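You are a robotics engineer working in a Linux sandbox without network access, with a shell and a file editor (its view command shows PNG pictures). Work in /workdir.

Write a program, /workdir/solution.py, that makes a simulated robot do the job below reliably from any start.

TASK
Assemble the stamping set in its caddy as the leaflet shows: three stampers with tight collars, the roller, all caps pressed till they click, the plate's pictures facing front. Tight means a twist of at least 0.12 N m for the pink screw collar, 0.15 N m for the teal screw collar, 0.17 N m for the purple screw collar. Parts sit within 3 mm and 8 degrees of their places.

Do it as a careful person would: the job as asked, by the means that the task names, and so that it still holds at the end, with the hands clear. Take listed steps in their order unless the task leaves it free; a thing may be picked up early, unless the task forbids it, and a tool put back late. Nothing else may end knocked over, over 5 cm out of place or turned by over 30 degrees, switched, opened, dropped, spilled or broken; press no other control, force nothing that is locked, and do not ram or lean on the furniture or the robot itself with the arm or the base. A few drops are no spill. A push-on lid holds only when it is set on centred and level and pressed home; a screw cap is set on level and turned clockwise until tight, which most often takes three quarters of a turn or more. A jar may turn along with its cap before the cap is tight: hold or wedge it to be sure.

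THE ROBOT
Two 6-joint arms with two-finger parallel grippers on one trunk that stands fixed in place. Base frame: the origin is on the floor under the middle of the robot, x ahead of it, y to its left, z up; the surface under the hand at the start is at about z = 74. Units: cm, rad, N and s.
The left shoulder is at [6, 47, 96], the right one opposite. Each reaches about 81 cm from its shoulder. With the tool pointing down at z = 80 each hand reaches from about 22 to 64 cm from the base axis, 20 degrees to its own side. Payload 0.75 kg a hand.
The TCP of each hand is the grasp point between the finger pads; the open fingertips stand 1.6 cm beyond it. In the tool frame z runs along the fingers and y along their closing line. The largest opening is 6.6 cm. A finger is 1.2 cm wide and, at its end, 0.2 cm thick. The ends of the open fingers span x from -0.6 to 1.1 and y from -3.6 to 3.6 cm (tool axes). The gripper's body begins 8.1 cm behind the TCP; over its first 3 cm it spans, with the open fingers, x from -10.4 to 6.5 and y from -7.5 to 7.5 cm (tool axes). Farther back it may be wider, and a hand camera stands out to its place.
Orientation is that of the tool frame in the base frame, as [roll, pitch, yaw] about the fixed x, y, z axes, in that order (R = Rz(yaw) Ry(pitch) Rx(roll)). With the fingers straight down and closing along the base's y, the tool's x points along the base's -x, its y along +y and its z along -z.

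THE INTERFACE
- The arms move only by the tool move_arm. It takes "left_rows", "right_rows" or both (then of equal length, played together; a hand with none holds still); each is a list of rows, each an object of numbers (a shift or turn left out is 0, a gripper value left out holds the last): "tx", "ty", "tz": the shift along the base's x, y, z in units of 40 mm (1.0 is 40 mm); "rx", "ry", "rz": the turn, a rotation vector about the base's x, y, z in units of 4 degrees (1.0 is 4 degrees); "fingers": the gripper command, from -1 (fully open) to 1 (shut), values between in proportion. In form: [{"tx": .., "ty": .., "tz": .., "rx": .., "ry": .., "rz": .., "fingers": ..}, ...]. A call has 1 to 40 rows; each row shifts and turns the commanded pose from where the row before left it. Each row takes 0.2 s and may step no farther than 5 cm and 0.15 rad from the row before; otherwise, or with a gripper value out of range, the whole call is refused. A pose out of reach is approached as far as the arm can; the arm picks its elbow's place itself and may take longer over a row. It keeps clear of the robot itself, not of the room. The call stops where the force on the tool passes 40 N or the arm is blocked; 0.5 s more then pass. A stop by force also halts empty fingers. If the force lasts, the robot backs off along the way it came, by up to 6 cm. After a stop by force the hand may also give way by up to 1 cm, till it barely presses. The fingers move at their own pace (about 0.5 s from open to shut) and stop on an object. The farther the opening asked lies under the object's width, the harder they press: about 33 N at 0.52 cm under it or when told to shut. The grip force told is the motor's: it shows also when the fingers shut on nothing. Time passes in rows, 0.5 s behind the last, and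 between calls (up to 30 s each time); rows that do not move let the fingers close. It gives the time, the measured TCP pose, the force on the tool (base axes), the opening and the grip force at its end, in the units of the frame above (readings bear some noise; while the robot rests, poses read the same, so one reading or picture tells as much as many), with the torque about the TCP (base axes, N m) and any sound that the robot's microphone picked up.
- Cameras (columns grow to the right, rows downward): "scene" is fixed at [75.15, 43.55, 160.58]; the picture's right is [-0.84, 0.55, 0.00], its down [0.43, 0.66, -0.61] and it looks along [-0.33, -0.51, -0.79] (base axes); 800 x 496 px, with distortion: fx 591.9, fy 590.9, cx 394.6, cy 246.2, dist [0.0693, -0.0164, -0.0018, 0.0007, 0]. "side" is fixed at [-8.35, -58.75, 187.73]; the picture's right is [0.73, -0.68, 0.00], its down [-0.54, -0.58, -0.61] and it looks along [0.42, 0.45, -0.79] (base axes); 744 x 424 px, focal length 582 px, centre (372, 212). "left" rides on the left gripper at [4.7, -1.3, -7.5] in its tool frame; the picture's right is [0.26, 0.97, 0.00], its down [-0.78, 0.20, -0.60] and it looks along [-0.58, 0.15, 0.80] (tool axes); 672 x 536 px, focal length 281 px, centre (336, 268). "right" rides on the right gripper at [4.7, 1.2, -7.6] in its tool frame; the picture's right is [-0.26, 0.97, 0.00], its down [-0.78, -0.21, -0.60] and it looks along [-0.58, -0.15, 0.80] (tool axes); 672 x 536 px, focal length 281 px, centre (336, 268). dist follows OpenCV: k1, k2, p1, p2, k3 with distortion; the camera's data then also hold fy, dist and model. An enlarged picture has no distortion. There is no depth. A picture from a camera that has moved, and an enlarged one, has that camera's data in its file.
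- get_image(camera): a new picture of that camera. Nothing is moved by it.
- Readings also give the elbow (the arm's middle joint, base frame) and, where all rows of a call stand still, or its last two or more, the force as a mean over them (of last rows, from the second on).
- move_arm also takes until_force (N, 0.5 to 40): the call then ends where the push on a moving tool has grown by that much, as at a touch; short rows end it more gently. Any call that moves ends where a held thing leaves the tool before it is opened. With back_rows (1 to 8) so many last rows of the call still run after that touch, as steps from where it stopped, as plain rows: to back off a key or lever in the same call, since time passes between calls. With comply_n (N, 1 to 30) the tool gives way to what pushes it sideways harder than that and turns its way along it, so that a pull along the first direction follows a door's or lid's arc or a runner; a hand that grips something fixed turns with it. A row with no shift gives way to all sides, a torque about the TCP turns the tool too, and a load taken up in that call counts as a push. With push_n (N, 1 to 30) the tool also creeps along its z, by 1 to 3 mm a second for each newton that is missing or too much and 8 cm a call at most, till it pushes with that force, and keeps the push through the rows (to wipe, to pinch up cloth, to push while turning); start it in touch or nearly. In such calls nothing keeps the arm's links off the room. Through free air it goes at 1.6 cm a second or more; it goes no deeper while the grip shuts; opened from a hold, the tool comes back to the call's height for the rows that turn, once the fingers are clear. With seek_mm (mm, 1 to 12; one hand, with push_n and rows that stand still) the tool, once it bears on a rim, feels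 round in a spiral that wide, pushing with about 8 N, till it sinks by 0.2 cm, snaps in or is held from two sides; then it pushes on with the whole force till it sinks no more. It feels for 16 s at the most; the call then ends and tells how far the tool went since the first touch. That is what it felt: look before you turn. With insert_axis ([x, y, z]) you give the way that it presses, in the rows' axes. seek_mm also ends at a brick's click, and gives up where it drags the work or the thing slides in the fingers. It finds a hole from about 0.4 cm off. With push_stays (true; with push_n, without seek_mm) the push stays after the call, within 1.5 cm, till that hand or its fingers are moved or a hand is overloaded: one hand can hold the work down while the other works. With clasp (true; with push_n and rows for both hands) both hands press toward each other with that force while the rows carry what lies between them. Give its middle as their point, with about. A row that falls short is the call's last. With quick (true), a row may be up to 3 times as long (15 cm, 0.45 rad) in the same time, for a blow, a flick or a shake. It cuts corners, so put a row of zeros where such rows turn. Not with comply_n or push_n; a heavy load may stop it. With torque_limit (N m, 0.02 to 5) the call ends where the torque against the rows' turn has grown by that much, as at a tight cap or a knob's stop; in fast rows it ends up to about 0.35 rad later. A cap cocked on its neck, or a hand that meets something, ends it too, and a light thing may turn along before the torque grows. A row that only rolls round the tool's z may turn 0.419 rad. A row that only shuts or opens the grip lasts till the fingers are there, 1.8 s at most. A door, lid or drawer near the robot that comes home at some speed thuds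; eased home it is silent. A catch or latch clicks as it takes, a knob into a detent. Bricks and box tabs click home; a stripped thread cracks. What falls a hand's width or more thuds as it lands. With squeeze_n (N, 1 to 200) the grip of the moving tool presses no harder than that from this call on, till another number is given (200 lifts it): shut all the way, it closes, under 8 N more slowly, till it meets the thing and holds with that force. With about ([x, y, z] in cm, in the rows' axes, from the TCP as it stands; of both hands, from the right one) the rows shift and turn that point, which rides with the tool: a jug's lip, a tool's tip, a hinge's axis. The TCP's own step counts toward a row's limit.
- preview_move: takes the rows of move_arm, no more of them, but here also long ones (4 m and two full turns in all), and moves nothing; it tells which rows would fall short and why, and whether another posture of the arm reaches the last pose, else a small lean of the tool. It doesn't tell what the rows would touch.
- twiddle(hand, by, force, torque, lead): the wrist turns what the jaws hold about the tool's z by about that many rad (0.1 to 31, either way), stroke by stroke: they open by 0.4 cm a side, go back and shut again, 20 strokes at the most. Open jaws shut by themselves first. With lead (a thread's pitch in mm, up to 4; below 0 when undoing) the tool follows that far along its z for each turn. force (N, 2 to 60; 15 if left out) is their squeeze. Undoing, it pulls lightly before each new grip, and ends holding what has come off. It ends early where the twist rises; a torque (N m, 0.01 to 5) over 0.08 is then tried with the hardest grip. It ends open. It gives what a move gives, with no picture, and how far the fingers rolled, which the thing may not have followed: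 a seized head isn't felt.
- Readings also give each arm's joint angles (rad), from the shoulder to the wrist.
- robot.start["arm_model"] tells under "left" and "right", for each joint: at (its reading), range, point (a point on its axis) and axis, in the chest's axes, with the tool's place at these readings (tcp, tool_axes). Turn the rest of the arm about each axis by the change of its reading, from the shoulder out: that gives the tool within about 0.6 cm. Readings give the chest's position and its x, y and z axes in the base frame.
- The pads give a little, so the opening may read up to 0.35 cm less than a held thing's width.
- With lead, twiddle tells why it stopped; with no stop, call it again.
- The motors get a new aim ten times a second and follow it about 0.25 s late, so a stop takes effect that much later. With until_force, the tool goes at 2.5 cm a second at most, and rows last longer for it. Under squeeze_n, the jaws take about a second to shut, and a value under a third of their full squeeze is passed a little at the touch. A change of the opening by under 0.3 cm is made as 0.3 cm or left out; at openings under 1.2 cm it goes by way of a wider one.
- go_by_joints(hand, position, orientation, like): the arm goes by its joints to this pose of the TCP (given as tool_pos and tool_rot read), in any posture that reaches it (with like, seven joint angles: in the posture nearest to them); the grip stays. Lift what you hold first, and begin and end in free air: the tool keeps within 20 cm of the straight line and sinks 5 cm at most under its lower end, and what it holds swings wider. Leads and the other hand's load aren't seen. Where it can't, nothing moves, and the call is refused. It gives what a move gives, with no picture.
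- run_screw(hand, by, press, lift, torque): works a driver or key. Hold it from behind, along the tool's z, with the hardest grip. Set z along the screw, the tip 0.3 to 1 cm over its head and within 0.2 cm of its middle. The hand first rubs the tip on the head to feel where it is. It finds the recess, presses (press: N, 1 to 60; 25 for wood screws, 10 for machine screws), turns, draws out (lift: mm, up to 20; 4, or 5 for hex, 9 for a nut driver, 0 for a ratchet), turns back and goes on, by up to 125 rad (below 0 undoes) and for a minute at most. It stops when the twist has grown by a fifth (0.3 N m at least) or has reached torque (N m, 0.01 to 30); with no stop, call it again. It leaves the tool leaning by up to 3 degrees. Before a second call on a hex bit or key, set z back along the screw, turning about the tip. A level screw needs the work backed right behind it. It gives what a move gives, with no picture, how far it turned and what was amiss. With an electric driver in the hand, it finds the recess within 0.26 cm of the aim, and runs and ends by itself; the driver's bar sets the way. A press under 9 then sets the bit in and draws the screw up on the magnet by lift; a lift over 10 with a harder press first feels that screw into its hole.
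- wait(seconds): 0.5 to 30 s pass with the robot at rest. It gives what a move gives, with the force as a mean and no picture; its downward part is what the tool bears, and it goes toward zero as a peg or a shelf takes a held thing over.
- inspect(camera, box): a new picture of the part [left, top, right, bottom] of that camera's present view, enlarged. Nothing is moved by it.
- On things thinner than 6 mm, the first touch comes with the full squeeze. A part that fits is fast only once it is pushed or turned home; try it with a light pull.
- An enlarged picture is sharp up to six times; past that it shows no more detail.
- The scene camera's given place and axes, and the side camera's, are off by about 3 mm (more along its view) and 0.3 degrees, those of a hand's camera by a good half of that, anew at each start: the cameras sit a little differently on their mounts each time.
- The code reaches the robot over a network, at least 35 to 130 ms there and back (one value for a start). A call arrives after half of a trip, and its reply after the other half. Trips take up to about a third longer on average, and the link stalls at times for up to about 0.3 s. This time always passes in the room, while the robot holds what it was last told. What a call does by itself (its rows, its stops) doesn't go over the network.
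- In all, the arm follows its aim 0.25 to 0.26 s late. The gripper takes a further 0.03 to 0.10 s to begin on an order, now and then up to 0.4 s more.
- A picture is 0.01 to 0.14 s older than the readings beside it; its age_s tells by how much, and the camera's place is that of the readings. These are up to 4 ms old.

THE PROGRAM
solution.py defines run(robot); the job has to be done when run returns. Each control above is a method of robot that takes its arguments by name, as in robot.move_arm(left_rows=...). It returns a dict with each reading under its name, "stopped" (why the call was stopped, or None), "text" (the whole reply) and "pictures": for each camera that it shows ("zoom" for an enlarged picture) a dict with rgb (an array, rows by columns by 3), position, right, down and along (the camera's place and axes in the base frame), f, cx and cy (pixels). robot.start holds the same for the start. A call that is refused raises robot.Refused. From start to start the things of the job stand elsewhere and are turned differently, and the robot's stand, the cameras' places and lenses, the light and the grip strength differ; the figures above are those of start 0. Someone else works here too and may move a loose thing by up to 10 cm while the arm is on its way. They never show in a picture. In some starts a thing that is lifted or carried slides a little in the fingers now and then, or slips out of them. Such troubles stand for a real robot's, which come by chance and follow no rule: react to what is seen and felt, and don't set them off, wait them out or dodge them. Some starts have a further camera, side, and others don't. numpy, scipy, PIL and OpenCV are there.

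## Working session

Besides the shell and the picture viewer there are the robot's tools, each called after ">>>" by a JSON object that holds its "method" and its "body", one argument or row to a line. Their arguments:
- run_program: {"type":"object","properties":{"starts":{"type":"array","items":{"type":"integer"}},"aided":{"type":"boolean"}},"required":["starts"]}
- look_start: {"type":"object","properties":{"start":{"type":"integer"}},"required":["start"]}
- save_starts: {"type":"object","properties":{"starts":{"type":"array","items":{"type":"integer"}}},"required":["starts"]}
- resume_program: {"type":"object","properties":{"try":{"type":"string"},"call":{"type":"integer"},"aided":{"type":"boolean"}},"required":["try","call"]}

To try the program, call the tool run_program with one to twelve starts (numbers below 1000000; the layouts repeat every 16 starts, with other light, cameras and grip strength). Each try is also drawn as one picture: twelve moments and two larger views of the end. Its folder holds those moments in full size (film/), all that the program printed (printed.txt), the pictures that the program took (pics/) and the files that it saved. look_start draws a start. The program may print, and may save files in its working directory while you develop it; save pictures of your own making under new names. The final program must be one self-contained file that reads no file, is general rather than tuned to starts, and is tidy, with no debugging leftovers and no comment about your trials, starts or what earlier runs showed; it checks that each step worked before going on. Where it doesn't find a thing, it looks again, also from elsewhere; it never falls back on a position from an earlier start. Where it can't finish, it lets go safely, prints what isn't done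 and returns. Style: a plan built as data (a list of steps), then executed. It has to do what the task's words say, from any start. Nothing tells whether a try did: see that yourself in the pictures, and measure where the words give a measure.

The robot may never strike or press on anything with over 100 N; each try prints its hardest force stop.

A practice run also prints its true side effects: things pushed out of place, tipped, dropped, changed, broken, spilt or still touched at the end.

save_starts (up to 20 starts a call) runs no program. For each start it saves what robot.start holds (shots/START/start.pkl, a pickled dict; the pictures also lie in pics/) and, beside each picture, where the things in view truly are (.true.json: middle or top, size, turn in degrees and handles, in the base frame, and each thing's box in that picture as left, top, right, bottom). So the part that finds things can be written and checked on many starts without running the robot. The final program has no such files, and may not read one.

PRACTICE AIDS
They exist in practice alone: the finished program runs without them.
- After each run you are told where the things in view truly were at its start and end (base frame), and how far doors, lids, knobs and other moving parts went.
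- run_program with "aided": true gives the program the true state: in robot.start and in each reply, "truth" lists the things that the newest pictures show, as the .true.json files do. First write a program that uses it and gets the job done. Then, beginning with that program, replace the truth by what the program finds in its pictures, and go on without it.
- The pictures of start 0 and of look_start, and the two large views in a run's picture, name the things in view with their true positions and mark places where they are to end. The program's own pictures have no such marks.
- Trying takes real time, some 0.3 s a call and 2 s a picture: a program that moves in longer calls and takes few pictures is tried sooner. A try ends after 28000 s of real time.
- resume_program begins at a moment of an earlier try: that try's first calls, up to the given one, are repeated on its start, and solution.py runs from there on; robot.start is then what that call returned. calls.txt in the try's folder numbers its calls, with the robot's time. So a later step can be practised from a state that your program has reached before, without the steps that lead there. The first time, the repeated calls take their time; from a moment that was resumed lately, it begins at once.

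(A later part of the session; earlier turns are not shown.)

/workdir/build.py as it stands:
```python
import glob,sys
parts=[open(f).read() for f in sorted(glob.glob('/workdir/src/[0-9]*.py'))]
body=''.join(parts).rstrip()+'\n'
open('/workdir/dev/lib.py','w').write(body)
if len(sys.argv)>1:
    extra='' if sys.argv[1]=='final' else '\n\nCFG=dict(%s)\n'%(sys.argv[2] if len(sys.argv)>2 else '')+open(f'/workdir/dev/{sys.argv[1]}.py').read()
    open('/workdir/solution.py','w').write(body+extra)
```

```bash
cd /workdir; cat src/60_rig.py dev/rec.py
```

```text
# ---------------------------------------------------------------- moving about and looking

# Views for a hand: the pad's place in the caddy's frame, and the tool's tilt, roll and swing in degrees.
# They are given for the left hand and mirrored for the right.
CALIBRATION_VIEWS = (((-12, 10, 20), 10, 0, 0), ((-6, 6, 14), 25, -40, 10), ((-8, 12, 13), 10, 50, 0),
                     ((-2, 2, 13), 35, 0, -20), ((-8, 16, 13), 0, -80, 0), ((-10, 0, 13), 20, 40, 0))
SEARCH_VIEWS = (((-8, 22, 24), 15, -30, 0), ((2, 24, 22), 35, 0, 0), ((-4, 34, 18), 10, 0, 0),
                ((-16, 24, 22), 0, 60, 0), ((-16, 2, 24), 10, 0, 0), ((0, 4, 18), 30, 0, 0))
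PARKING_PLACE = np.array([15.0, 21.0, 104.0])
FIXED_CAMERA_DOUBT = np.diag(np.r_[[0.4] * 3, [0.006] * 3] ** 2)


class Rig:
    """The two hands and the cameras in the scene."""

    def __init__(self, robot):
        self.link = Link(robot)
        self.hands = [Hand(self.link, name) for name in ('left', 'right')]
        self.fixed_cameras = [name for name in ('scene', 'side') if name in robot.start['pictures']]
        self.scene = self.finder = None

    def prepare(self):
        """Finds the caddy, calibrates both arms on it and finds the parts."""
        for hand in self.hands:
            hand.anchor()
            hand.set_fingers(FULL_OPENING)
            hand.follow([hand.joints_for(self.parking_pose(hand))])
            hand.parked = True
        for camera in self.fixed_cameras * 2:
            caddy = find_caddy(self.fixed_view(camera))
            if caddy is not None:
                break
        else:
            raise Trouble('the caddy is not to be seen')
        self.scene = Scene(caddy)
        self.finder = Finder(self.scene)
        views = self.tour(CALIBRATION_VIEWS)
        self.scene.leaflet = find_leaflet(views, caddy)
        self.survey(self.overview() + [views])

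    @staticmethod
    def parking_pose(hand):
        place = PARKING_PLACE * [1, hand.left, 1]
        return shift(place) @ tool_frame(heading(place - hand.model.shoulder), 0.0)

    def travel(self, hand, goal):
        """Goes by the joints to a pose, rising on the way as little as keeps the hand and its load clear."""
        for other in self.hands:
            if other is not hand:
                self.park(other)
        self.swing(hand, goal)

    def park(self, hand):
        if not hand.parked:
            self.swing(hand, self.parking_pose(hand))
            hand.parked = True

    def swing(self, hand, goal):
        points, wanted = gripper_points(hand.opening), 4.5
        if hand.part:
            points, wanted = np.r_[points, apply(hand.hold, hand.part.shape.points[::3])], 2.0
        hand.fix, hand.trim = np.eye(4), 0.3 * hand.trim
        ends = np.array([hand.intent, hand.joints_for(goal)])
        for lift in np.arange(0, 0.5, 0.03):
            high = lifted(ends, lift)
            swept = apply(hand.model.tool(np.linspace(*high, 30)), points)
            if min(self.scene.to_obstacles(swept, [hand.part], wanted).min(), self.scene.over_ground(swept).min()) >= wanted:
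                break
        for corner, speed in ((high[0], 2.0), (high[1], 3.0), (ends[1], 2.0)):
            if np.abs(corner - hand.intent).max() > 0.002:
                hand.follow([corner], speed)
        hand.restate()

    def hide_arms(self, view, hands, margin):
        for hand in hands:
            for hull in hand.hulls():
                view.hide(hull, margin)

    def fixed_view(self, camera):
        picture = self.link.picture(camera)
        view = View(picture, upright_pose(camera_of(picture)))
        self.hide_arms(view, self.hands, 1)
        return view

    def tiles(self, camera):
        """Enlarged views of the board and the table round it."""
        whole, tiles = self.fixed_view(camera), []
        register(whole, self.scene.caddy, FIXED_CAMERA_DOUBT, self.free_of_parts(whole))
        for x, y in itertools.product((-17, 8), (-29, 0, 29)):
            pixels = whole.project(apply(self.scene.caddy, np.array([x, y, 0]) + BOX_CORNERS * [15, 18, 3.2]))
            low, high = np.maximum(pixels.min(0), 0), np.minimum(pixels.max(0), whole.clear.shape[::-1])
            if (high - low).min() > 20:
                tiles.append(View(self.link.picture(camera, np.r_[low, high]), whole.pose))
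                self.hide_arms(tiles[-1], self.hands, 3)
        return tiles

    def free_of_parts(self, view):
        mask = view.clear.copy()
        self.scene.cover(view, self.scene.standing(), 0.25, mask)
        for box in (PLATE_HOLDER, HANDLE_BLOCK):
            self.scene.cover_box(view, self.scene.fixture(box), 0.2, mask)
        return mask

    def look(self, hand):
        """A view from a hand's camera; where it shows the caddy, it also tells where the hand truly is."""
        picture, q = self.link.picture(hand.name), hand.q
        pose, covariance = hand.model.predict(q)
        view = View(picture, pose)
        for side in (-1, 1):
            view.hide(apply(hand.model.tool(q), finger_corners(hand.opening, side)), 6)
        self.hide_arms(view, [other for other in self.hands if other is not hand], 3)
        if hand.part:
            hand.part.pose = hand.model.tool(q) @ hand.hold
        fit = register(view, self.scene.caddy, covariance, self.free_of_parts(view))
        if fit:
            hand.model.learn(q, view.pose, fit.information)
        hand.fix = view.pose @ inv(hand.model.predict(q)[0])
        if hand.part:
            hand.part.pose = hand.pose @ hand.hold
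        return view

    def tour(self, stations):
        views = []
        for hand in self.hands:
            for place, tilt, roll, swing in stations:
                spot = apply(self.scene.caddy, np.array([place]) * [1, hand.left, 1])[0]
                azimuth = heading(spot - hand.model.shoulder) + rad(swing) * hand.left
                pose = shift(spot) @ tool_frame(azimuth, rad(tilt), rad(roll) * hand.left) @ shift(-PAD)
                if within_limits(hand.model.solve(pose)):
                    self.travel(hand, pose)
                    views.append(self.look(hand))
        return views

    def overview(self):
        """The enlarged views of each fixed camera, with both hands out of the way."""
        for hand in self.hands:
            self.park(hand)
        return [self.tiles(camera) for camera in self.fixed_cameras]

    def survey(self, groups):
        """Checks that the loose parts are where they were, and searches for those that are not."""
        loose = [part for part in self.scene.parts.values() if not part.placed]
        for part in loose:
            if part.pose is not None:
                part.score = self.finder.confirm(sum(groups, []), part, part.pose).score
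        self.finder.search(groups, loose)
        if any(part.pose is None or part.score < LEAST_SCORE + 0.08 for part in loose):
            self.finder.search([self.tour(SEARCH_VIEWS), *groups], loose)
        for part in loose:
            if part.pose is None and part.berths:
                part.pose = part.berths[-1]

    def locate(self, hand, part):
        """Measures a loose part from close by; if it has been moved, looks for it round there."""
        view, was = self.look(hand), part.middle
        sighting = self.finder.identify(view, part, was, 2.0, thorough=True)
        if sighting.score < FAIR_SCORE:
            part.pose = None
            elsewhere = [self.finder.identify(view, part, seed, 1.5 + 0.35 * part.shape.height, thorough=True)
                         for seed in self.finder.seeds(view, part.shape.colour) if norm(seed - was) < 14]
            sighting = max([sighting] + [s for s in elsewhere if s.score > FAIR_SCORE], key=lambda s: s.score)
        if sighting.score < LEAST_SCORE:
            raise Trouble(f'the {part.name} is not where it was')
        part.pose, part.score = sighting.pose, sighting.score

    def measure_held(self, hand, view, grounded=False):
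        """Measures how a part sits in the fingers; it may have slid."""
        part, tool = hand.part, hand.pose
        axis, closing = part.pose[:3, 2], tool[:3, 1]
        crop = self.finder.close_window(view, part, part.pose)

        def fit(shifts, nod, reach):
            spin = 0.0 if part.shape.kind != 'barrel' else 0.12 if grounded else 0.03
            turns = np.c_[closing * nod, axis * spin, np.cross(axis, closing) * (0.04 if grounded else 0.012)]
            freedom = np.block([[shifts, np.zeros((3, 3))], [np.zeros((3, 3)), turns]])
            return self.finder.refine(crop, part, part.pose, freedom, reach, apply(tool, PAD[None])[0])

        steady = fit(np.diag([0.2, 0.2, 0.06]), 0.05, 0.45) if grounded else fit(tool[:3, :3] * 0.05, 0.025, 0.25)
        slid = fit(tool[:3, :3] * [0.5, 0.1, 0.5], 0.2, 0.9)
        sighting = slid if slid.score > steady.score + 0.05 else steady
        if sighting.score > 0.3:
            part.pose, hand.hold = sighting.pose, inv(tool) @ sighting.pose
        return sighting


import pickle, time, json, traceback, os
np.set_printoptions(precision=2, suppress=True, linewidth=220)
NAMES={'pink stamper barrel':'pink barrel','teal stamper barrel':'teal barrel','purple stamper barrel':'purple barrel','small jelly head':'pink jelly','medium jelly head':'teal jelly','large jelly head':'purple jelly','pink screw collar':'pink collar','teal screw collar':'teal collar','purple screw collar':'purple collar','pink dust cap':'pink cap','teal dust cap':'teal cap','purple dust cap':'purple cap','roller handle':'handle','refill roll':'roll','yellow end cap':'end cap','winter picture plate':'plate'}
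class D:
    busy=None; dirty=set(); n=0; tr={}; looks=[]; log=None; A=None; off=np.zeros(3); cfg={}; troubles=[]; notes=[]
def say(*a): print(*a,file=D.log,flush=True)
def wrapm(cls,name,before=None,after=None):
    raw=cls.__dict__[name]; static=isinstance(raw,staticmethod); f=getattr(cls,name)
    def g(*a,**k):
        if before: before(*a,**k)
        r=f(*a,**k)
        if after: after(r,*a,**k)
        return r
    setattr(cls,name,staticmethod(g) if static else g)
def terr(part,pose=None):
    t=D.tr.get(part.name); pose=part.pose if pose is None else pose
    if not t or pose is None: return ''
    e=part.shape.middle_at(pose)-D.off-t['centre']; s=' err %s tilt %.0f/%d'%(e,np.degrees(np.arccos(np.clip(pose[2,2],-1,1))),t['tilt'])
    if part.shape.kind=='barrel' and t['tilt']<30: s+=' dyaw %.0f'%wrap(np.degrees(heading(pose[:3,0]))-t['yaw']-30,60)
    return s
def on_call(r,link,control,**k):
    D.n+=1
    if 'truth' in r:
        for t in r['truth']:
            n=NAMES.get(t['name'],t['name']); o=D.tr.get(n); D.tr[n]=t
            if o and n!=D.busy and n not in D.dirty and (norm(np.subtract(t['centre'],o['centre']))>.45 or abs(t['tilt']-o['tilt'])>10): say('   #%d MOVED'%D.n,n,o['centre'],o['tilt'],'->',t['centre'],t['tilt'])
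            if n!=D.busy: D.dirty.discard(n)
    h=[l for l in r.get('text','').split('\n') if l.startswith('heard') or 'short' in l]
    if r.get('stopped') or h: say('   #%d'%D.n,control,'STOP' if r.get('stopped') else '',(r.get('stopped') or '')[:110],' / '.join(h)[:150])
wrapm(Link,'call',after=on_call)
def snapshot(A): return {n:(None if p.pose is None else p.pose.copy(),p.placed,p.score) for n,p in A.scene.parts.items()}
def on_look(v,A,h):
    D.looks.append(dict(n=D.n,hand=h.name,pose=v.pose,tool=h.pose,opening=h.opening,parts=snapshot(A),truth=dict(D.tr),caddy=A.scene.caddy,leaflet=A.scene.leaflet,held=h.part and h.part.name,off=D.off,q=h.q))
    e=twist_to(h.model.predict(h.q)[0],v.pose)
    if not h.model.sightings or not np.allclose(h.model.sightings[-1][0],h.q): say('   #%d look %s: not registered'%(D.n,h.name))
    elif norm(e[:3])>.25: say('   #%d look %s fix'%(D.n,h.name),e[:3],np.degrees(e[3:]))
wrapm(Rig,'look',after=on_look)
def on_caddy(A,*a,**k):
    c=A.scene.caddy[:3,3]; D.off=c-np.r_[np.round((c[:2]-[53.5,-2])/5)*5+[53.5,-2],77.2]; D.t=time.time()
def on_survey(r,A,*a,**k):
    say(' #%d survey %.0fs'%(D.n,time.time()-D.t),'caddy',A.scene.caddy[:3,3],'leaflet',None if A.scene.leaflet is None else A.scene.leaflet[:2,3])
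    for n,p in A.scene.parts.items():
        t=D.tr.get(n)
        if p.placed: continue
        if p.pose is None: say('    LOST',n,t and t['centre'])
        elif p.score<.7 or p.pose[2,2]<.98 or (t and norm(p.middle-D.off-t['centre'])>.6): say('    %s %s s%.2f az %.0f'%(n,p.middle,p.score,np.degrees(heading(p.pose[:3,2]))),terr(p))
wrapm(Rig,'survey',on_caddy,on_survey)
wrapm(Rig,'locate',after=lambda r,A,h,p,*a,**k: say('  #%d locate s%.2f'%(D.n,p.score),p.middle,terr(p)))
wrapm(Rig,'measure_held',after=lambda r,A,h,v,**k: say('  #%d held s%.2f sup%.2f w%.2f'%(D.n,r.score,r.support,h.opening),'foot',h.hold[:3,3],terr(h.part)))
import sys
def caller(k=3): return sys._getframe(k).f_code.co_name
def on_fit(r,F,v,p,pose,*a,**k):
    if caller() in('line_up','tighten','check_seated','judge','<genexpr>'): say('  #%d %s %s s%.2f sup%.2f moved'%(D.n,caller(),p.name,r.score,r.support),r.pose[:3,3]-pose[:3,3],terr(p,r.pose))
wrapm(Finder,'fit_standing',after=on_fit); wrapm(Finder,'fit_berthed',after=on_fit)
def on_pick(A,p,*a): D.busy=p.name; D.dirty.add(p.name)
wrapm(Assembler,'pick',on_pick); wrapm(Assembler,'square_up',on_pick)
def on_down(r,h,T,rise):
    e=(apply(h.pose,PAD[None])-apply(T,PAD[None]))[0]
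    if norm(e)>.25 or D.cfg.get('verbose'): say('  #%d down'%D.n,e,h.q,'F',h.reading('contact_force'))
wrapm(Assembler,'come_down',after=on_down)
wrapm(Assembler,'back_off',lambda A:setattr(D,'busy',None))
def resid(h):
    m,half=sticking(h.intent); return ((h.q-(h.aim+m-h.side*half))*1e3).round()
def after_restate(r,h):
    if D.cfg.get('verbose') or not r or abs(resid(h)-D.r0).max()>12: say('     restate',r,h.name,D.r0,'->',resid(h))
wrapm(Hand,'restate',lambda h:setattr(D,'r0',resid(h)),after_restate)
def tool_text(h,T): return '%s tilt %.0f az %.0f camz %.1f q %s'%(h.name,np.degrees(np.arccos(-T[2,2])),np.degrees(heading(T[:3,2])),T[2,0],h.solve(T))
wrapm(Route,'choose_grasp',lambda R:setattr(D,'t',time.time()),lambda g,R: say('  grasp',tool_text(g.hand,g.tool),'h%.1f'%g.grip.height,'skew %.0f'%np.degrees(g.grip.skew) if g.grip.skew else '','rise %.1f'%g.rise,len(R.places),'%.1fs'%(time.time()-D.t)))
wrapm(Route,'choose_place',after=lambda r,R,h,g,P: say('  place','NONE' if r[0] is None else ('seat' if r[0].is_seat else 'rest %s up %s v%.1f'%(r[1][:3,3],r[1][:3,2],r[0].value))+' '+tool_text(h,r[1]@inv(h.hold))))
_land=Hand.land
def land(h,goal,point=PAD,*a,**k):
    n=D.n; _land(h,goal,point,*a,**k); e=(apply(h.pose,point[None])-apply(goal,point[None]))[0]
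    if norm(e[:2])>.15 or D.cfg.get('verbose'): say('     land',(D.n-n)//2,e,'trim',(h.trim*1e3).round())
Hand.land=land
wrapm(Assembler,'lower',lambda A,h,p,g: say('  #%d lower from'%D.n,(h.pose@h.hold)[:3,3]-g[:3,3],np.degrees(twist_to(g,h.pose@h.hold)[3:]).round(1)),
      lambda r,A,h,p,g: say('  #%d lowered'%D.n,r,(h.pose@h.hold)[:3,3]-g[:3,3],'F',h.reading('contact_force')))
wrapm(Assembler,'resistance',after=lambda r,h: D.notes.append('%.2f'%r))
def on_stroke(r,A,h,c,*a): say('  #%d stroke %.0f w%.2f'%(D.n,np.degrees(A.turned[c]),h.opening),' '.join(D.notes),'TIGHT' if r else ''); D.notes.clear()
wrapm(Assembler,'stroke',after=on_stroke)
def save_state(A,i):
    hs=[({k:v for k,v in h.__dict__.items() if k not in('link','model','part')},h.model.__dict__) for h in A.hands]
    pickle.dump((D.n,hs,A.scene.caddy,A.scene.leaflet,snapshot(A),[PLAN.index(s) for s in A.done],{p.name:v for p,v in A.turned.items()},A.fixed_cameras,D.off,D.tr,[p.name for p in A.fast],{n:p.berths for n,p in A.scene.parts.items()}),open(f'state{i}_{D.n}.pkl','wb'))
def load_state(robot,path):
    D.n,hs,cad,lf,snap,done,turned,cams,D.off,D.tr,*more=pickle.load(open(path,'rb'))
    A=Assembler.__new__(Assembler); A.link=Link(robot); A.hands=[]; A.fixed_cameras=cams
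    for a,b in hs:
        h=Hand.__new__(Hand); h.__dict__.update(a); h.link=A.link; h.part=None; h.model=ArmModel.__new__(ArmModel); h.model.__dict__.update(b); A.hands.append(h)
    A.scene=Scene(cad); A.scene.leaflet=lf; A.finder=Finder(A.scene)
    for n,(pose,pl,sc) in snap.items(): p=A.scene.parts[n]; p.pose,p.placed,p.score=pose,pl,sc
    A.tries=Counter(); A.fast={A.scene.parts[n] for n in (more[0] if more else [])}
    if more:
        for n,b in more[1].items(): A.scene.parts[n].berths=b
    A.done={PLAN[i] for i in done}; A.turned={A.scene.parts[n]:v for n,v in turned.items()}; A.prepare=lambda:None
    return A
class Halt(Exception): pass
def wrap_action(name):
    f=getattr(Assembler,name)
    def g(A,step):
        i=PLAN.index(step)
        if i<D.cfg.get('first',0) or i in D.cfg.get('skip',[]): return
        if step.stage>D.cfg.get('last',99): raise Halt()
        D.busy=step.part if name!='put' else None; save_state(A,i); say('STEP %d %s %s #%d t%.0f'%(i,name,step.part,D.n,A.link.reading['time']))
        try: f(A,step)
        except Trouble as t:
            say(' TROUBLE #%d'%D.n,t); D.troubles.append('%d#%d %s'%(i,D.n,str(t)[:70]))
            if len(D.troubles)>=D.cfg.get('troubles',99): raise Halt()
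            raise
        t=D.tr.get(step.part)
        if t: say('  => truth',t['centre'],'tilt',t['tilt'],'yaw',t['yaw'],'off seat',np.array(t['centre'])+D.off-A.seat_of(step)[:3,3]-A.scene.parts[step.part].shape.middle)
    setattr(Assembler,name,g)
for _n in('put','tighten','press'): wrap_action(_n)
def run(robot):
    D.log=open('log.txt','w'); D.cfg=CFG; t0=time.time()
    D.tr={NAMES.get(t['name'],t['name']):t for t in robot.start.get('truth',[])}
    A=load_state(robot,CFG['state']) if CFG.get('state') else Assembler(robot)
    try: A.assemble()
    except Halt: pass
    except Exception: say(traceback.format_exc()); print(traceback.format_exc()[-600:])
    for h in A.hands:
        if not h.parked: print('not parked',h.name)
    pickle.dump(D.looks,open('looks.pkl','wb'))
    print('done',len(A.done),'of',len(PLAN),'calls',D.n,'real %.0f'%(time.time()-t0),D.troubles)
```

```bash
cd /workdir; nproc; free -g | head -2; df -h . | tail -1; du -sh runs; python build.py rec "troubles=8"; python -c "import ast;ast.parse(open('solution.py').read())"; cat src/46_find.py
```

```text
2
               total        used        free      shared  buff/cache   available
Mem:               3           0           3           0           0           3
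/dev/vda        252G  2.5G   79G   3% /
966M	runs
# ---------------------------------------------------------------- finding parts

SURE_SCORE, FAIR_SCORE, LEAST_SCORE = 0.75, 0.58, 0.42


@dataclass
class Sighting:
    """A fitted pose, how well it explains the picture in all, and the share of its edges that showed."""
    pose: np.ndarray
    score: float
    support: float = 0.0


def fill(mask, view, points, value):
    corners = cv2.convexHull(np.clip(view.project(points), -1e3, 1e4).astype(np.float32))
    return cv2.fillConvexPoly(mask, np.round(corners * 16).astype(np.int32), value, cv2.LINE_8, 4)


def silhouette(view, shape, pose):
    """The pixels in which a part shows its colour."""
    mask = np.zeros_like(view.clear)
    for piece in shape.pieces:
        fill(mask, view, apply(pose, piece), 1)
    if shape.bore:
        ends = [fill(np.zeros_like(mask), view, apply(pose, ring(shape.bore, height)), 1) for height in (0.3, shape.height)]
        mask &= 1 - (ends[0] & ends[1])
    if shape.kind == 'plate' and apply(inv(pose), view.eye[None])[0, 0] < -0.1:
        face = (shape.points[shape.points[:, 0] < 0] - shape.middle) * [1, 0.97, 0.97] + shape.middle
        fill(mask, view, apply(pose, face), 0)
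    return mask


def template(view, shape, pose):
    """Weights that give the mean inside a part's silhouette less the mean just round it."""
    inside = silhouette(view, shape, pose)
    width = 2 * int(0.45 * view.fineness) + 1
    around = cv2.dilate(inside, cv2.getStructuringElement(cv2.MORPH_ELLIPSE, (width, width))) - inside
    return (inside / max(inside.sum(), 1) - around / max(around.sum(), 1)).astype(np.float32)


def overlap(view, shape, pose):
    """How well a part's colour fills its silhouette and ends there: 1 at best."""
    weights, evidence = template(view, shape, pose) * view.clear, view.evidence(shape.colour)
    inside, around = np.maximum(weights, 0), np.maximum(-weights, 0)
    return (inside * evidence).sum() / max(inside.sum(), 0.4) - (around * evidence).sum() / max(around.sum(), 0.4)


def slide_to_match(view, shape, pose, reach):
    """Slides a part level, by up to reach, to where its silhouette matches best."""
    weights = template(view, shape, pose)
    left, top, width, height = cv2.boundingRect((weights != 0).astype(np.uint8))
    if not width:
        return Sighting(pose, -1.0)
    steps = int(reach * view.fineness)
    evidence = np.where(view.clear, view.evidence(shape.colour), np.float32(0.35))
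    evidence = np.pad(evidence, steps)[top:top + height + 2 * steps, left:left + width + 2 * steps]
    scores = cv2.matchTemplate(evidence, weights[top:top + height, left:left + width], cv2.TM_CCORR)
    _, score, _, best = cv2.minMaxLoc(scores)
    middle = shape.middle_at(pose)
    return Sighting(shift(view.on_level(view.project(middle) + np.array(best) - steps, middle[2]) - middle) @ pose, score)


def fit_plate(view, shape, pose, freedom, pivot):
    """Fits the plate by its blue face and rim as a whole, since it is too thin to show two edges."""
    def placed(amounts):
        return nudge(shift(pivot), freedom @ amounts) @ shift(-pivot) @ pose

    def blurred(image, width):
        return cv2.GaussianBlur(image * near, (0, 0), max(width * view.fineness, 0.7))

    def likeness(amounts, seen, width):
        drawn = blurred(silhouette(view, shape, placed(amounts)), width)
        return (drawn * seen).sum() ** 2 / ((drawn ** 2).sum() * (seen ** 2).sum() + 1.0)

    near = np.zeros_like(view.clear)
    view.hide(apply(pose, shape.points), 2.0 * view.fineness, near, 1)
    near = (near * view.clear).astype(np.float32)
    random, best, spread = np.random.default_rng(0), np.zeros(freedom.shape[1]), np.eye(freedom.shape[1])
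    for width in (0.3, 0.25, 0.2, 0.15, 0.1, 0.08, 0.06, 0.06):
        seen = blurred(view.evidence(shape.colour), width)
        trials = np.r_[best[None], best + random.standard_normal((60, len(best))) @ spread.T]
        scores = np.array([likeness(amounts, seen, width) - 0.004 * amounts @ amounts for amounts in trials])
        elite = trials[np.argsort(-scores)[:10]]
        best, spread = elite[0], np.linalg.cholesky(np.cov(elite.T) + 0.004 * np.eye(len(best)))
    return Sighting(placed(best), scores.max(), scores.max())


class Finder:
    """Measures the parts' poses in views of the scene."""

    def __init__(self, scene):
        self.scene = scene

    def window(self, view, part, point, half, fineness):
        """A crop about a point in which the known things in front of it are blanked."""
        crop = view.crop(point, half, fineness)
        self.scene.mark_zones(crop)
        in_front = [other for other in self.scene.standing([part])
                    if norm(other.middle - view.eye) < norm(point - view.eye) and norm((other.middle - point)[:2]) > 1.5]
        self.scene.cover(crop, in_front, 0.1, crop.clear)
        return crop

    def close_window(self, view, part, pose):
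        shape = part.shape
        return self.window(view, part, shape.middle_at(pose), shape.extent + 2.5, 24)

    def edges_in_scene(self, crop, part):
        """The edge model of a part, less what is hidden and with due regard to things of its colour."""
        alike, others = np.ones_like(crop.clear), self.scene.standing([part])
        self.scene.cover(crop, [other for other in others if other.shape.colour == part.shape.colour], 0.1, alike)
        caddy, outline = self.scene.caddy, part_edges(part.shape)
        if part.shape.kind == 'barrel':
            socket = np.r_[SOCKETS[part.shape.colour], 0]
            crop.hide(apply(caddy, socket + ring(SOCKET_SIZES[part.shape.colour] * 1.15, 0, 6, np.pi / 6)), 1, alike)

        def model(view, pose):
            edges = outline(view, pose)
            shown = (edges.points[:, 2] > caddy[2, 3] + 0.15) | (self.scene.inset(CADDY_BOX, edges.points) < 0)
            rays = edges.points[:, None] + unit(view.eye - edges.points)[:, None] * np.arange(0.15, 8, 0.3)[:, None]
            for other in others:
                if norm((other.middle - part.shape.middle_at(pose))[:2]) < 2:
                    shown &= shape_distance(other.shape, other.pose, rays).min(1) > 0.04
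            beside = view.sample(alike, view.project(edges.points) + 3 * edges.normals)
            style = np.where(beside, edges.style, CREASE)
            return Edges(edges.points[shown], edges.normals[shown], style[shown], edges.colour)
        return model

    def showing_plate(self, shape, pose):
        """The plate less what is sunk in a slot."""
        foot = pose[:3, 3]
        tops = [self.scene.fixture(box)[0][2, 3] + box[1][2] for box in (PLATE_HOLDER, CADDY_BOX)
                if self.scene.inset(box, foot) > 0 and pose[2, 2] > 0.9]
        sunk = np.clip(max(tops, default=foot[2]) - foot[2], 0, 2)
        return replace(shape, pieces=[np.maximum(shape.points, [-np.inf, -np.inf, sunk])])

    def refine(self, crop, part, pose, freedom, reach, pivot=None):
        """Fits a part that may be off the pose by reach cm, and scores the fit."""
        shape = part.shape
        pivot = shape.middle_at(pose) if pivot is None else pivot
        if shape.kind == 'plate':
            return fit_plate(crop, self.showing_plate(shape, pose), pose, freedom, pivot)
        finest = max(2.0, 0.08 * crop.fineness)
        reaches = [r for r in reach * crop.fineness * 0.65 ** np.arange(6) if r > finest] + [finest] * 2
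        fit = fit_edges([crop], self.edges_in_scene(crop, part), pose, freedom, reaches, pivot)
        support = fit.support * min(1.0, fit.count / 25)
        return Sighting(fit.pose, 0.5 * support + 0.5 * overlap(crop, shape, fit.pose), support)

    def rest_freedom(self, part, pose):
        """How far a resting part may be off a pose; more where it may lean on the board's edge."""
        middle = part.shape.middle_at(pose)
        leaning = min(abs(self.scene.inset(box, middle)) for box in (BOARD_BOX, CADDY_BOX)) < part.shape.radius + 1
        lying = abs(pose[2, 2]) < 0.7
        tilt = 0.12 if leaning else 0.04 if lying else 0.015
        return np.diag([0.5, 0.5, 0.35 if leaning else 0.12, tilt, tilt, 0.25])

    def rests(self, shape, point):
        """The ways in which a part may rest at a point, in groups that look alike."""
        spot = self.scene.ground(point)
        groups = []
        for tilt in rad(shape.rests):
            period = shape.symmetry if abs(np.cos(tilt)) > 0.9 else 2 * np.pi
            groups.append([shape.resting(spot, tilt, yaw) for yaw in np.arange(0, max(period - 0.01, 0.01), rad(15))])
        if abs(self.scene.inset(BOARD_BOX, spot)) < shape.radius + 0.5:
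            inward = np.diff(self.scene.inset(BOARD_BOX, spot + 0.01 * np.array([[-X, X], [-Y, Y], [Z, Z]])))[:, 0]
            foot = np.r_[spot[:2], self.scene.caddy[2, 3] + BOARD_TOP - BOARD_HEIGHT / 2]
            over_edge = shift(foot) @ turn(unit(np.cross(inward, Z)), BOARD_HEIGHT / (1.6 * shape.radius)) @ shift(-spot)
            groups.append([over_edge @ pose for pose in groups[0]])
        return groups

    def fit_standing(self, view, part, pose, play=1.0):
        """Fits a part that should stand in this pose in a slot or on a stack, with the play that it has there."""
        foot = np.r_[pose[:2, 3], min(pose[2, 3] + 0.7, self.scene.caddy[2, 3] - 1.2)]
        freedom = np.diag([0.05, 0.05, 0.04, 0.02, 0.02, 0.03 * (part.shape.kind == 'barrel')]) * play
        if part.shape.kind == 'plate':
            freedom = np.diag([0.15, 0.15, 0.1, 0.012, 0.06, 0.012]) * play ** 0.5
        return self.refine(self.close_window(view, part, pose), part, pose, freedom, 0.3 * play ** 0.5, foot)

    def fit_berthed(self, view, part, berth):
        """Fits a part in a berth, where it may also sit askew."""
        straight = self.fit_standing(view, part, berth)
        if straight.score > SURE_SCORE:
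            return straight
        freedom = np.diag([0.4, 0.4, 0.4, 0.15, 0.15, 0.2 * bool(part.shape.symmetry)])
        askew = self.refine(self.close_window(view, part, berth), part, shift(0.3 * Z) @ berth, freedom, 1.0)
        askew.score -= 0.08
        return max(straight, askew, key=lambda s: s.score)

    def fit_resting(self, view, part, pose, reach):
        """Fits a loose part near a pose; one that is not upright has to fit the better."""
        for berth in part.berths:
            if part.shape.alike(berth, pose):
                return self.fit_berthed(view, part, berth)
        crop = self.close_window(view, part, pose)
        pose = slide_to_match(crop, part.shape, pose, reach).pose
        sighting = self.refine(crop, part, pose, self.rest_freedom(part, pose), 0.45)
        sighting.score -= 0.0 if pose[2, 2] > 0.9 else 0.03 if pose[2, 2] > -0.9 else 0.08
        return sighting

    def identify(self, view, part, point, reach, thorough=False):
        """The best sighting of a loose part within reach of a point."""
        shape = part.shape
        coarse = self.window(view, part, point, shape.extent + reach + 2.5, 9)
        starts = []
        for group in self.rests(shape, point):
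            matches = sorted((slide_to_match(coarse, shape, pose, reach) for pose in group), key=lambda s: -s.score)
            starts += matches[:1] + [s for s in matches if s.pose[:3, 2] @ matches[0].pose[:3, 2] < -0.5][:1]
            starts += matches[1:4] if thorough and len(group) == 4 else []
        least = max(0.2, max(start.score for start in starts) - (0.3 if thorough else 0.15))
        sightings = [Sighting(None, 0.0)] + [self.fit_berthed(view, part, berth) for berth in part.berths
                                             if thorough and norm(shape.middle_at(berth) - point) < reach + 1]
        for start in starts:
            if start.score > least:
                middle = shape.middle_at(start.pose)
                pose = shift(self.settle(view, middle, self.scene.ground(point)[2]) - middle) @ start.pose
                sightings.append(self.fit_resting(view, part, pose, 0.6))
        return max(sightings, key=lambda s: s.score)

    def settle(self, view, middle, assumed):
        """Moves a point along its ray, if the ground under it is not at the assumed height."""
        for drop in (CADDY_HEIGHT, CADDY_HEIGHT + BOARD_HEIGHT, 0.0):
            height = self.scene.caddy[2, 3] - drop
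            moved = view.on_level(view.project(middle), middle[2] + height - assumed)
            if abs(self.scene.ground(moved)[2] - height) < 0.01:
                return moved
        return middle

    def seeds(self, view, colour):
        """Spots on and about the board where something of this colour may be."""
        scene, fineness = self.scene, 5
        free = view.clear.copy()
        scene.cover(view, scene.standing(), 0.3, free)
        if colour == 'pale':
            for box in (PLATE_HOLDER, HANDLE_BLOCK):
                scene.cover_box(view, scene.fixture(box), 0.2, free)
        for colour_in_socket, socket in SOCKETS.items():
            view.hide(apply(scene.caddy, np.r_[socket, 0] + ring(1.2 * SOCKET_SIZES[colour_in_socket], 0)), 1, free)
        if scene.leaflet is not None:
            scene.cover_box(view, scene.leaflet_box(), -0.3, free)
        x, y = np.meshgrid(np.arange(-28, 26, 1 / fineness), np.arange(-47, 47, 1 / fineness), indexing='ij')
        spots = apply(scene.caddy, np.dstack([x, y, np.full_like(x, BOARD_TOP + 1.2)]))
        pixels = view.project(spots)
        rgb = cv2.GaussianBlur(view.rgb, (0, 0), max(0.3, 0.4 * view.scale(scene.caddy[:3, 3]) / fineness))
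        inside = (pixels.clip(0, np.array(rgb.shape[1::-1]) - 1.0))
        usable = view.sample(free, pixels) * (view.local(spots)[..., 2] > 2) * (spots[..., 0] > ROBOT_BENCH[1][0])
        chart = Image(view.sample(rgb, inside), fineness)
        scene.mark_zones(view)
        chart.clear, chart.zones = usable.astype(np.uint8), view.zones[tuple(np.moveaxis(inside.astype(int), 2, 0)[::-1])]
        evidence = chart.evidence(colour) * usable
        blobs = cv2.GaussianBlur(evidence, (0, 0), 0.8 * fineness) - cv2.GaussianBlur(evidence, (0, 0), 3 * fineness)
        peaks = (blobs == cv2.dilate(blobs, np.ones((5 * fineness, 5 * fineness)))) & (blobs > (0.05 if colour == 'blue' else 0.14))
        return spots[peaks][np.argsort(-blobs[peaks])][:8]

    @staticmethod
    def best_views(views, shape, pose):
        """The three views, at most, that show a place best."""
        points, middle = apply(pose, shape.points[::5]), shape.middle_at(pose)
        merits = [view.sample(view.clear, view.project(points)).mean() ** 6 * min(view.scale(middle), 25) for view in views]
        return [views[index] for index in np.argsort(merits)[::-1][:3] if merits[index] >= min(5, max(merits))]

    def confirm(self, views, part, pose):
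        """A sighting as the views that show its place best judge it together."""
        sightings = [self.fit_resting(view, part, pose, 0.8) for view in self.best_views(views, part.shape, pose)]
        sightings.sort(key=lambda s: -s.score)
        return Sighting(sightings[0].pose, np.average([s.score for s in sightings], weights=(3, 2, 1)[:len(sightings)]))

    def judge(self, views, part):
        """How well a part that has been put in its place shows there."""
        return max(self.fit_standing(view, part, part.pose, 2.0).score for view in self.best_views(views, part.shape, part.pose))

    def search(self, view_groups, parts):
        """Looks for lost parts; later groups of views are searched only for what is still in doubt."""
        views = [view for group in view_groups for view in group]
        for colour in (*HUES, 'blue', 'pale'):
            options = {part: [] for part in parts if part.shape.colour == colour}
            for group in view_groups:
                options = {part: known for part, known in options.items() if part.pose is None or part.score < SURE_SCORE}
                for part in options:
                    part.pose = None
                seeds = [(view, seed) for view in group if options for seed in self.seeds(view, colour)]
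                for part, known in options.items():
                    found = [self.identify(view, part, seed, 1.5 + 0.35 * part.shape.height) for view, seed in seeds]
                    found += [Sighting(berth, 1.0) for berth in part.berths]
                    for sighting in sorted(found, key=lambda s: -s.score)[:6]:
                        if sighting.score > LEAST_SCORE and not any(part.shape.alike(sighting.pose, s.pose) for s in known):
                            known.append(self.confirm(views, part, sighting.pose))
                self.share_out(options)

    @staticmethod
    def share_out(options):
        """Gives each part one of its sightings at most, no two in one place, for the highest total score."""
        def total(choice):
            chosen = [(part.shape, sighting) for part, sighting in zip(options, choice) if sighting]
            if any(shape_distance(a, seen_a.pose, b.middle_at(seen_b.pose)) < 0.8
                   for (a, seen_a), (b, seen_b) in itertools.permutations(chosen, 2)):
                return -1.0
            return sum(sighting.score - LEAST_SCORE for _, sighting in chosen)

        shortlists = [[None] + sorted(known, key=lambda s: -s.score)[:4] for known in options.values()]
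        for part, sighting in zip(options, max(itertools.product(*shortlists), key=total)):
            if sighting:
                part.pose, part.score = sighting.pose, sighting.score
```

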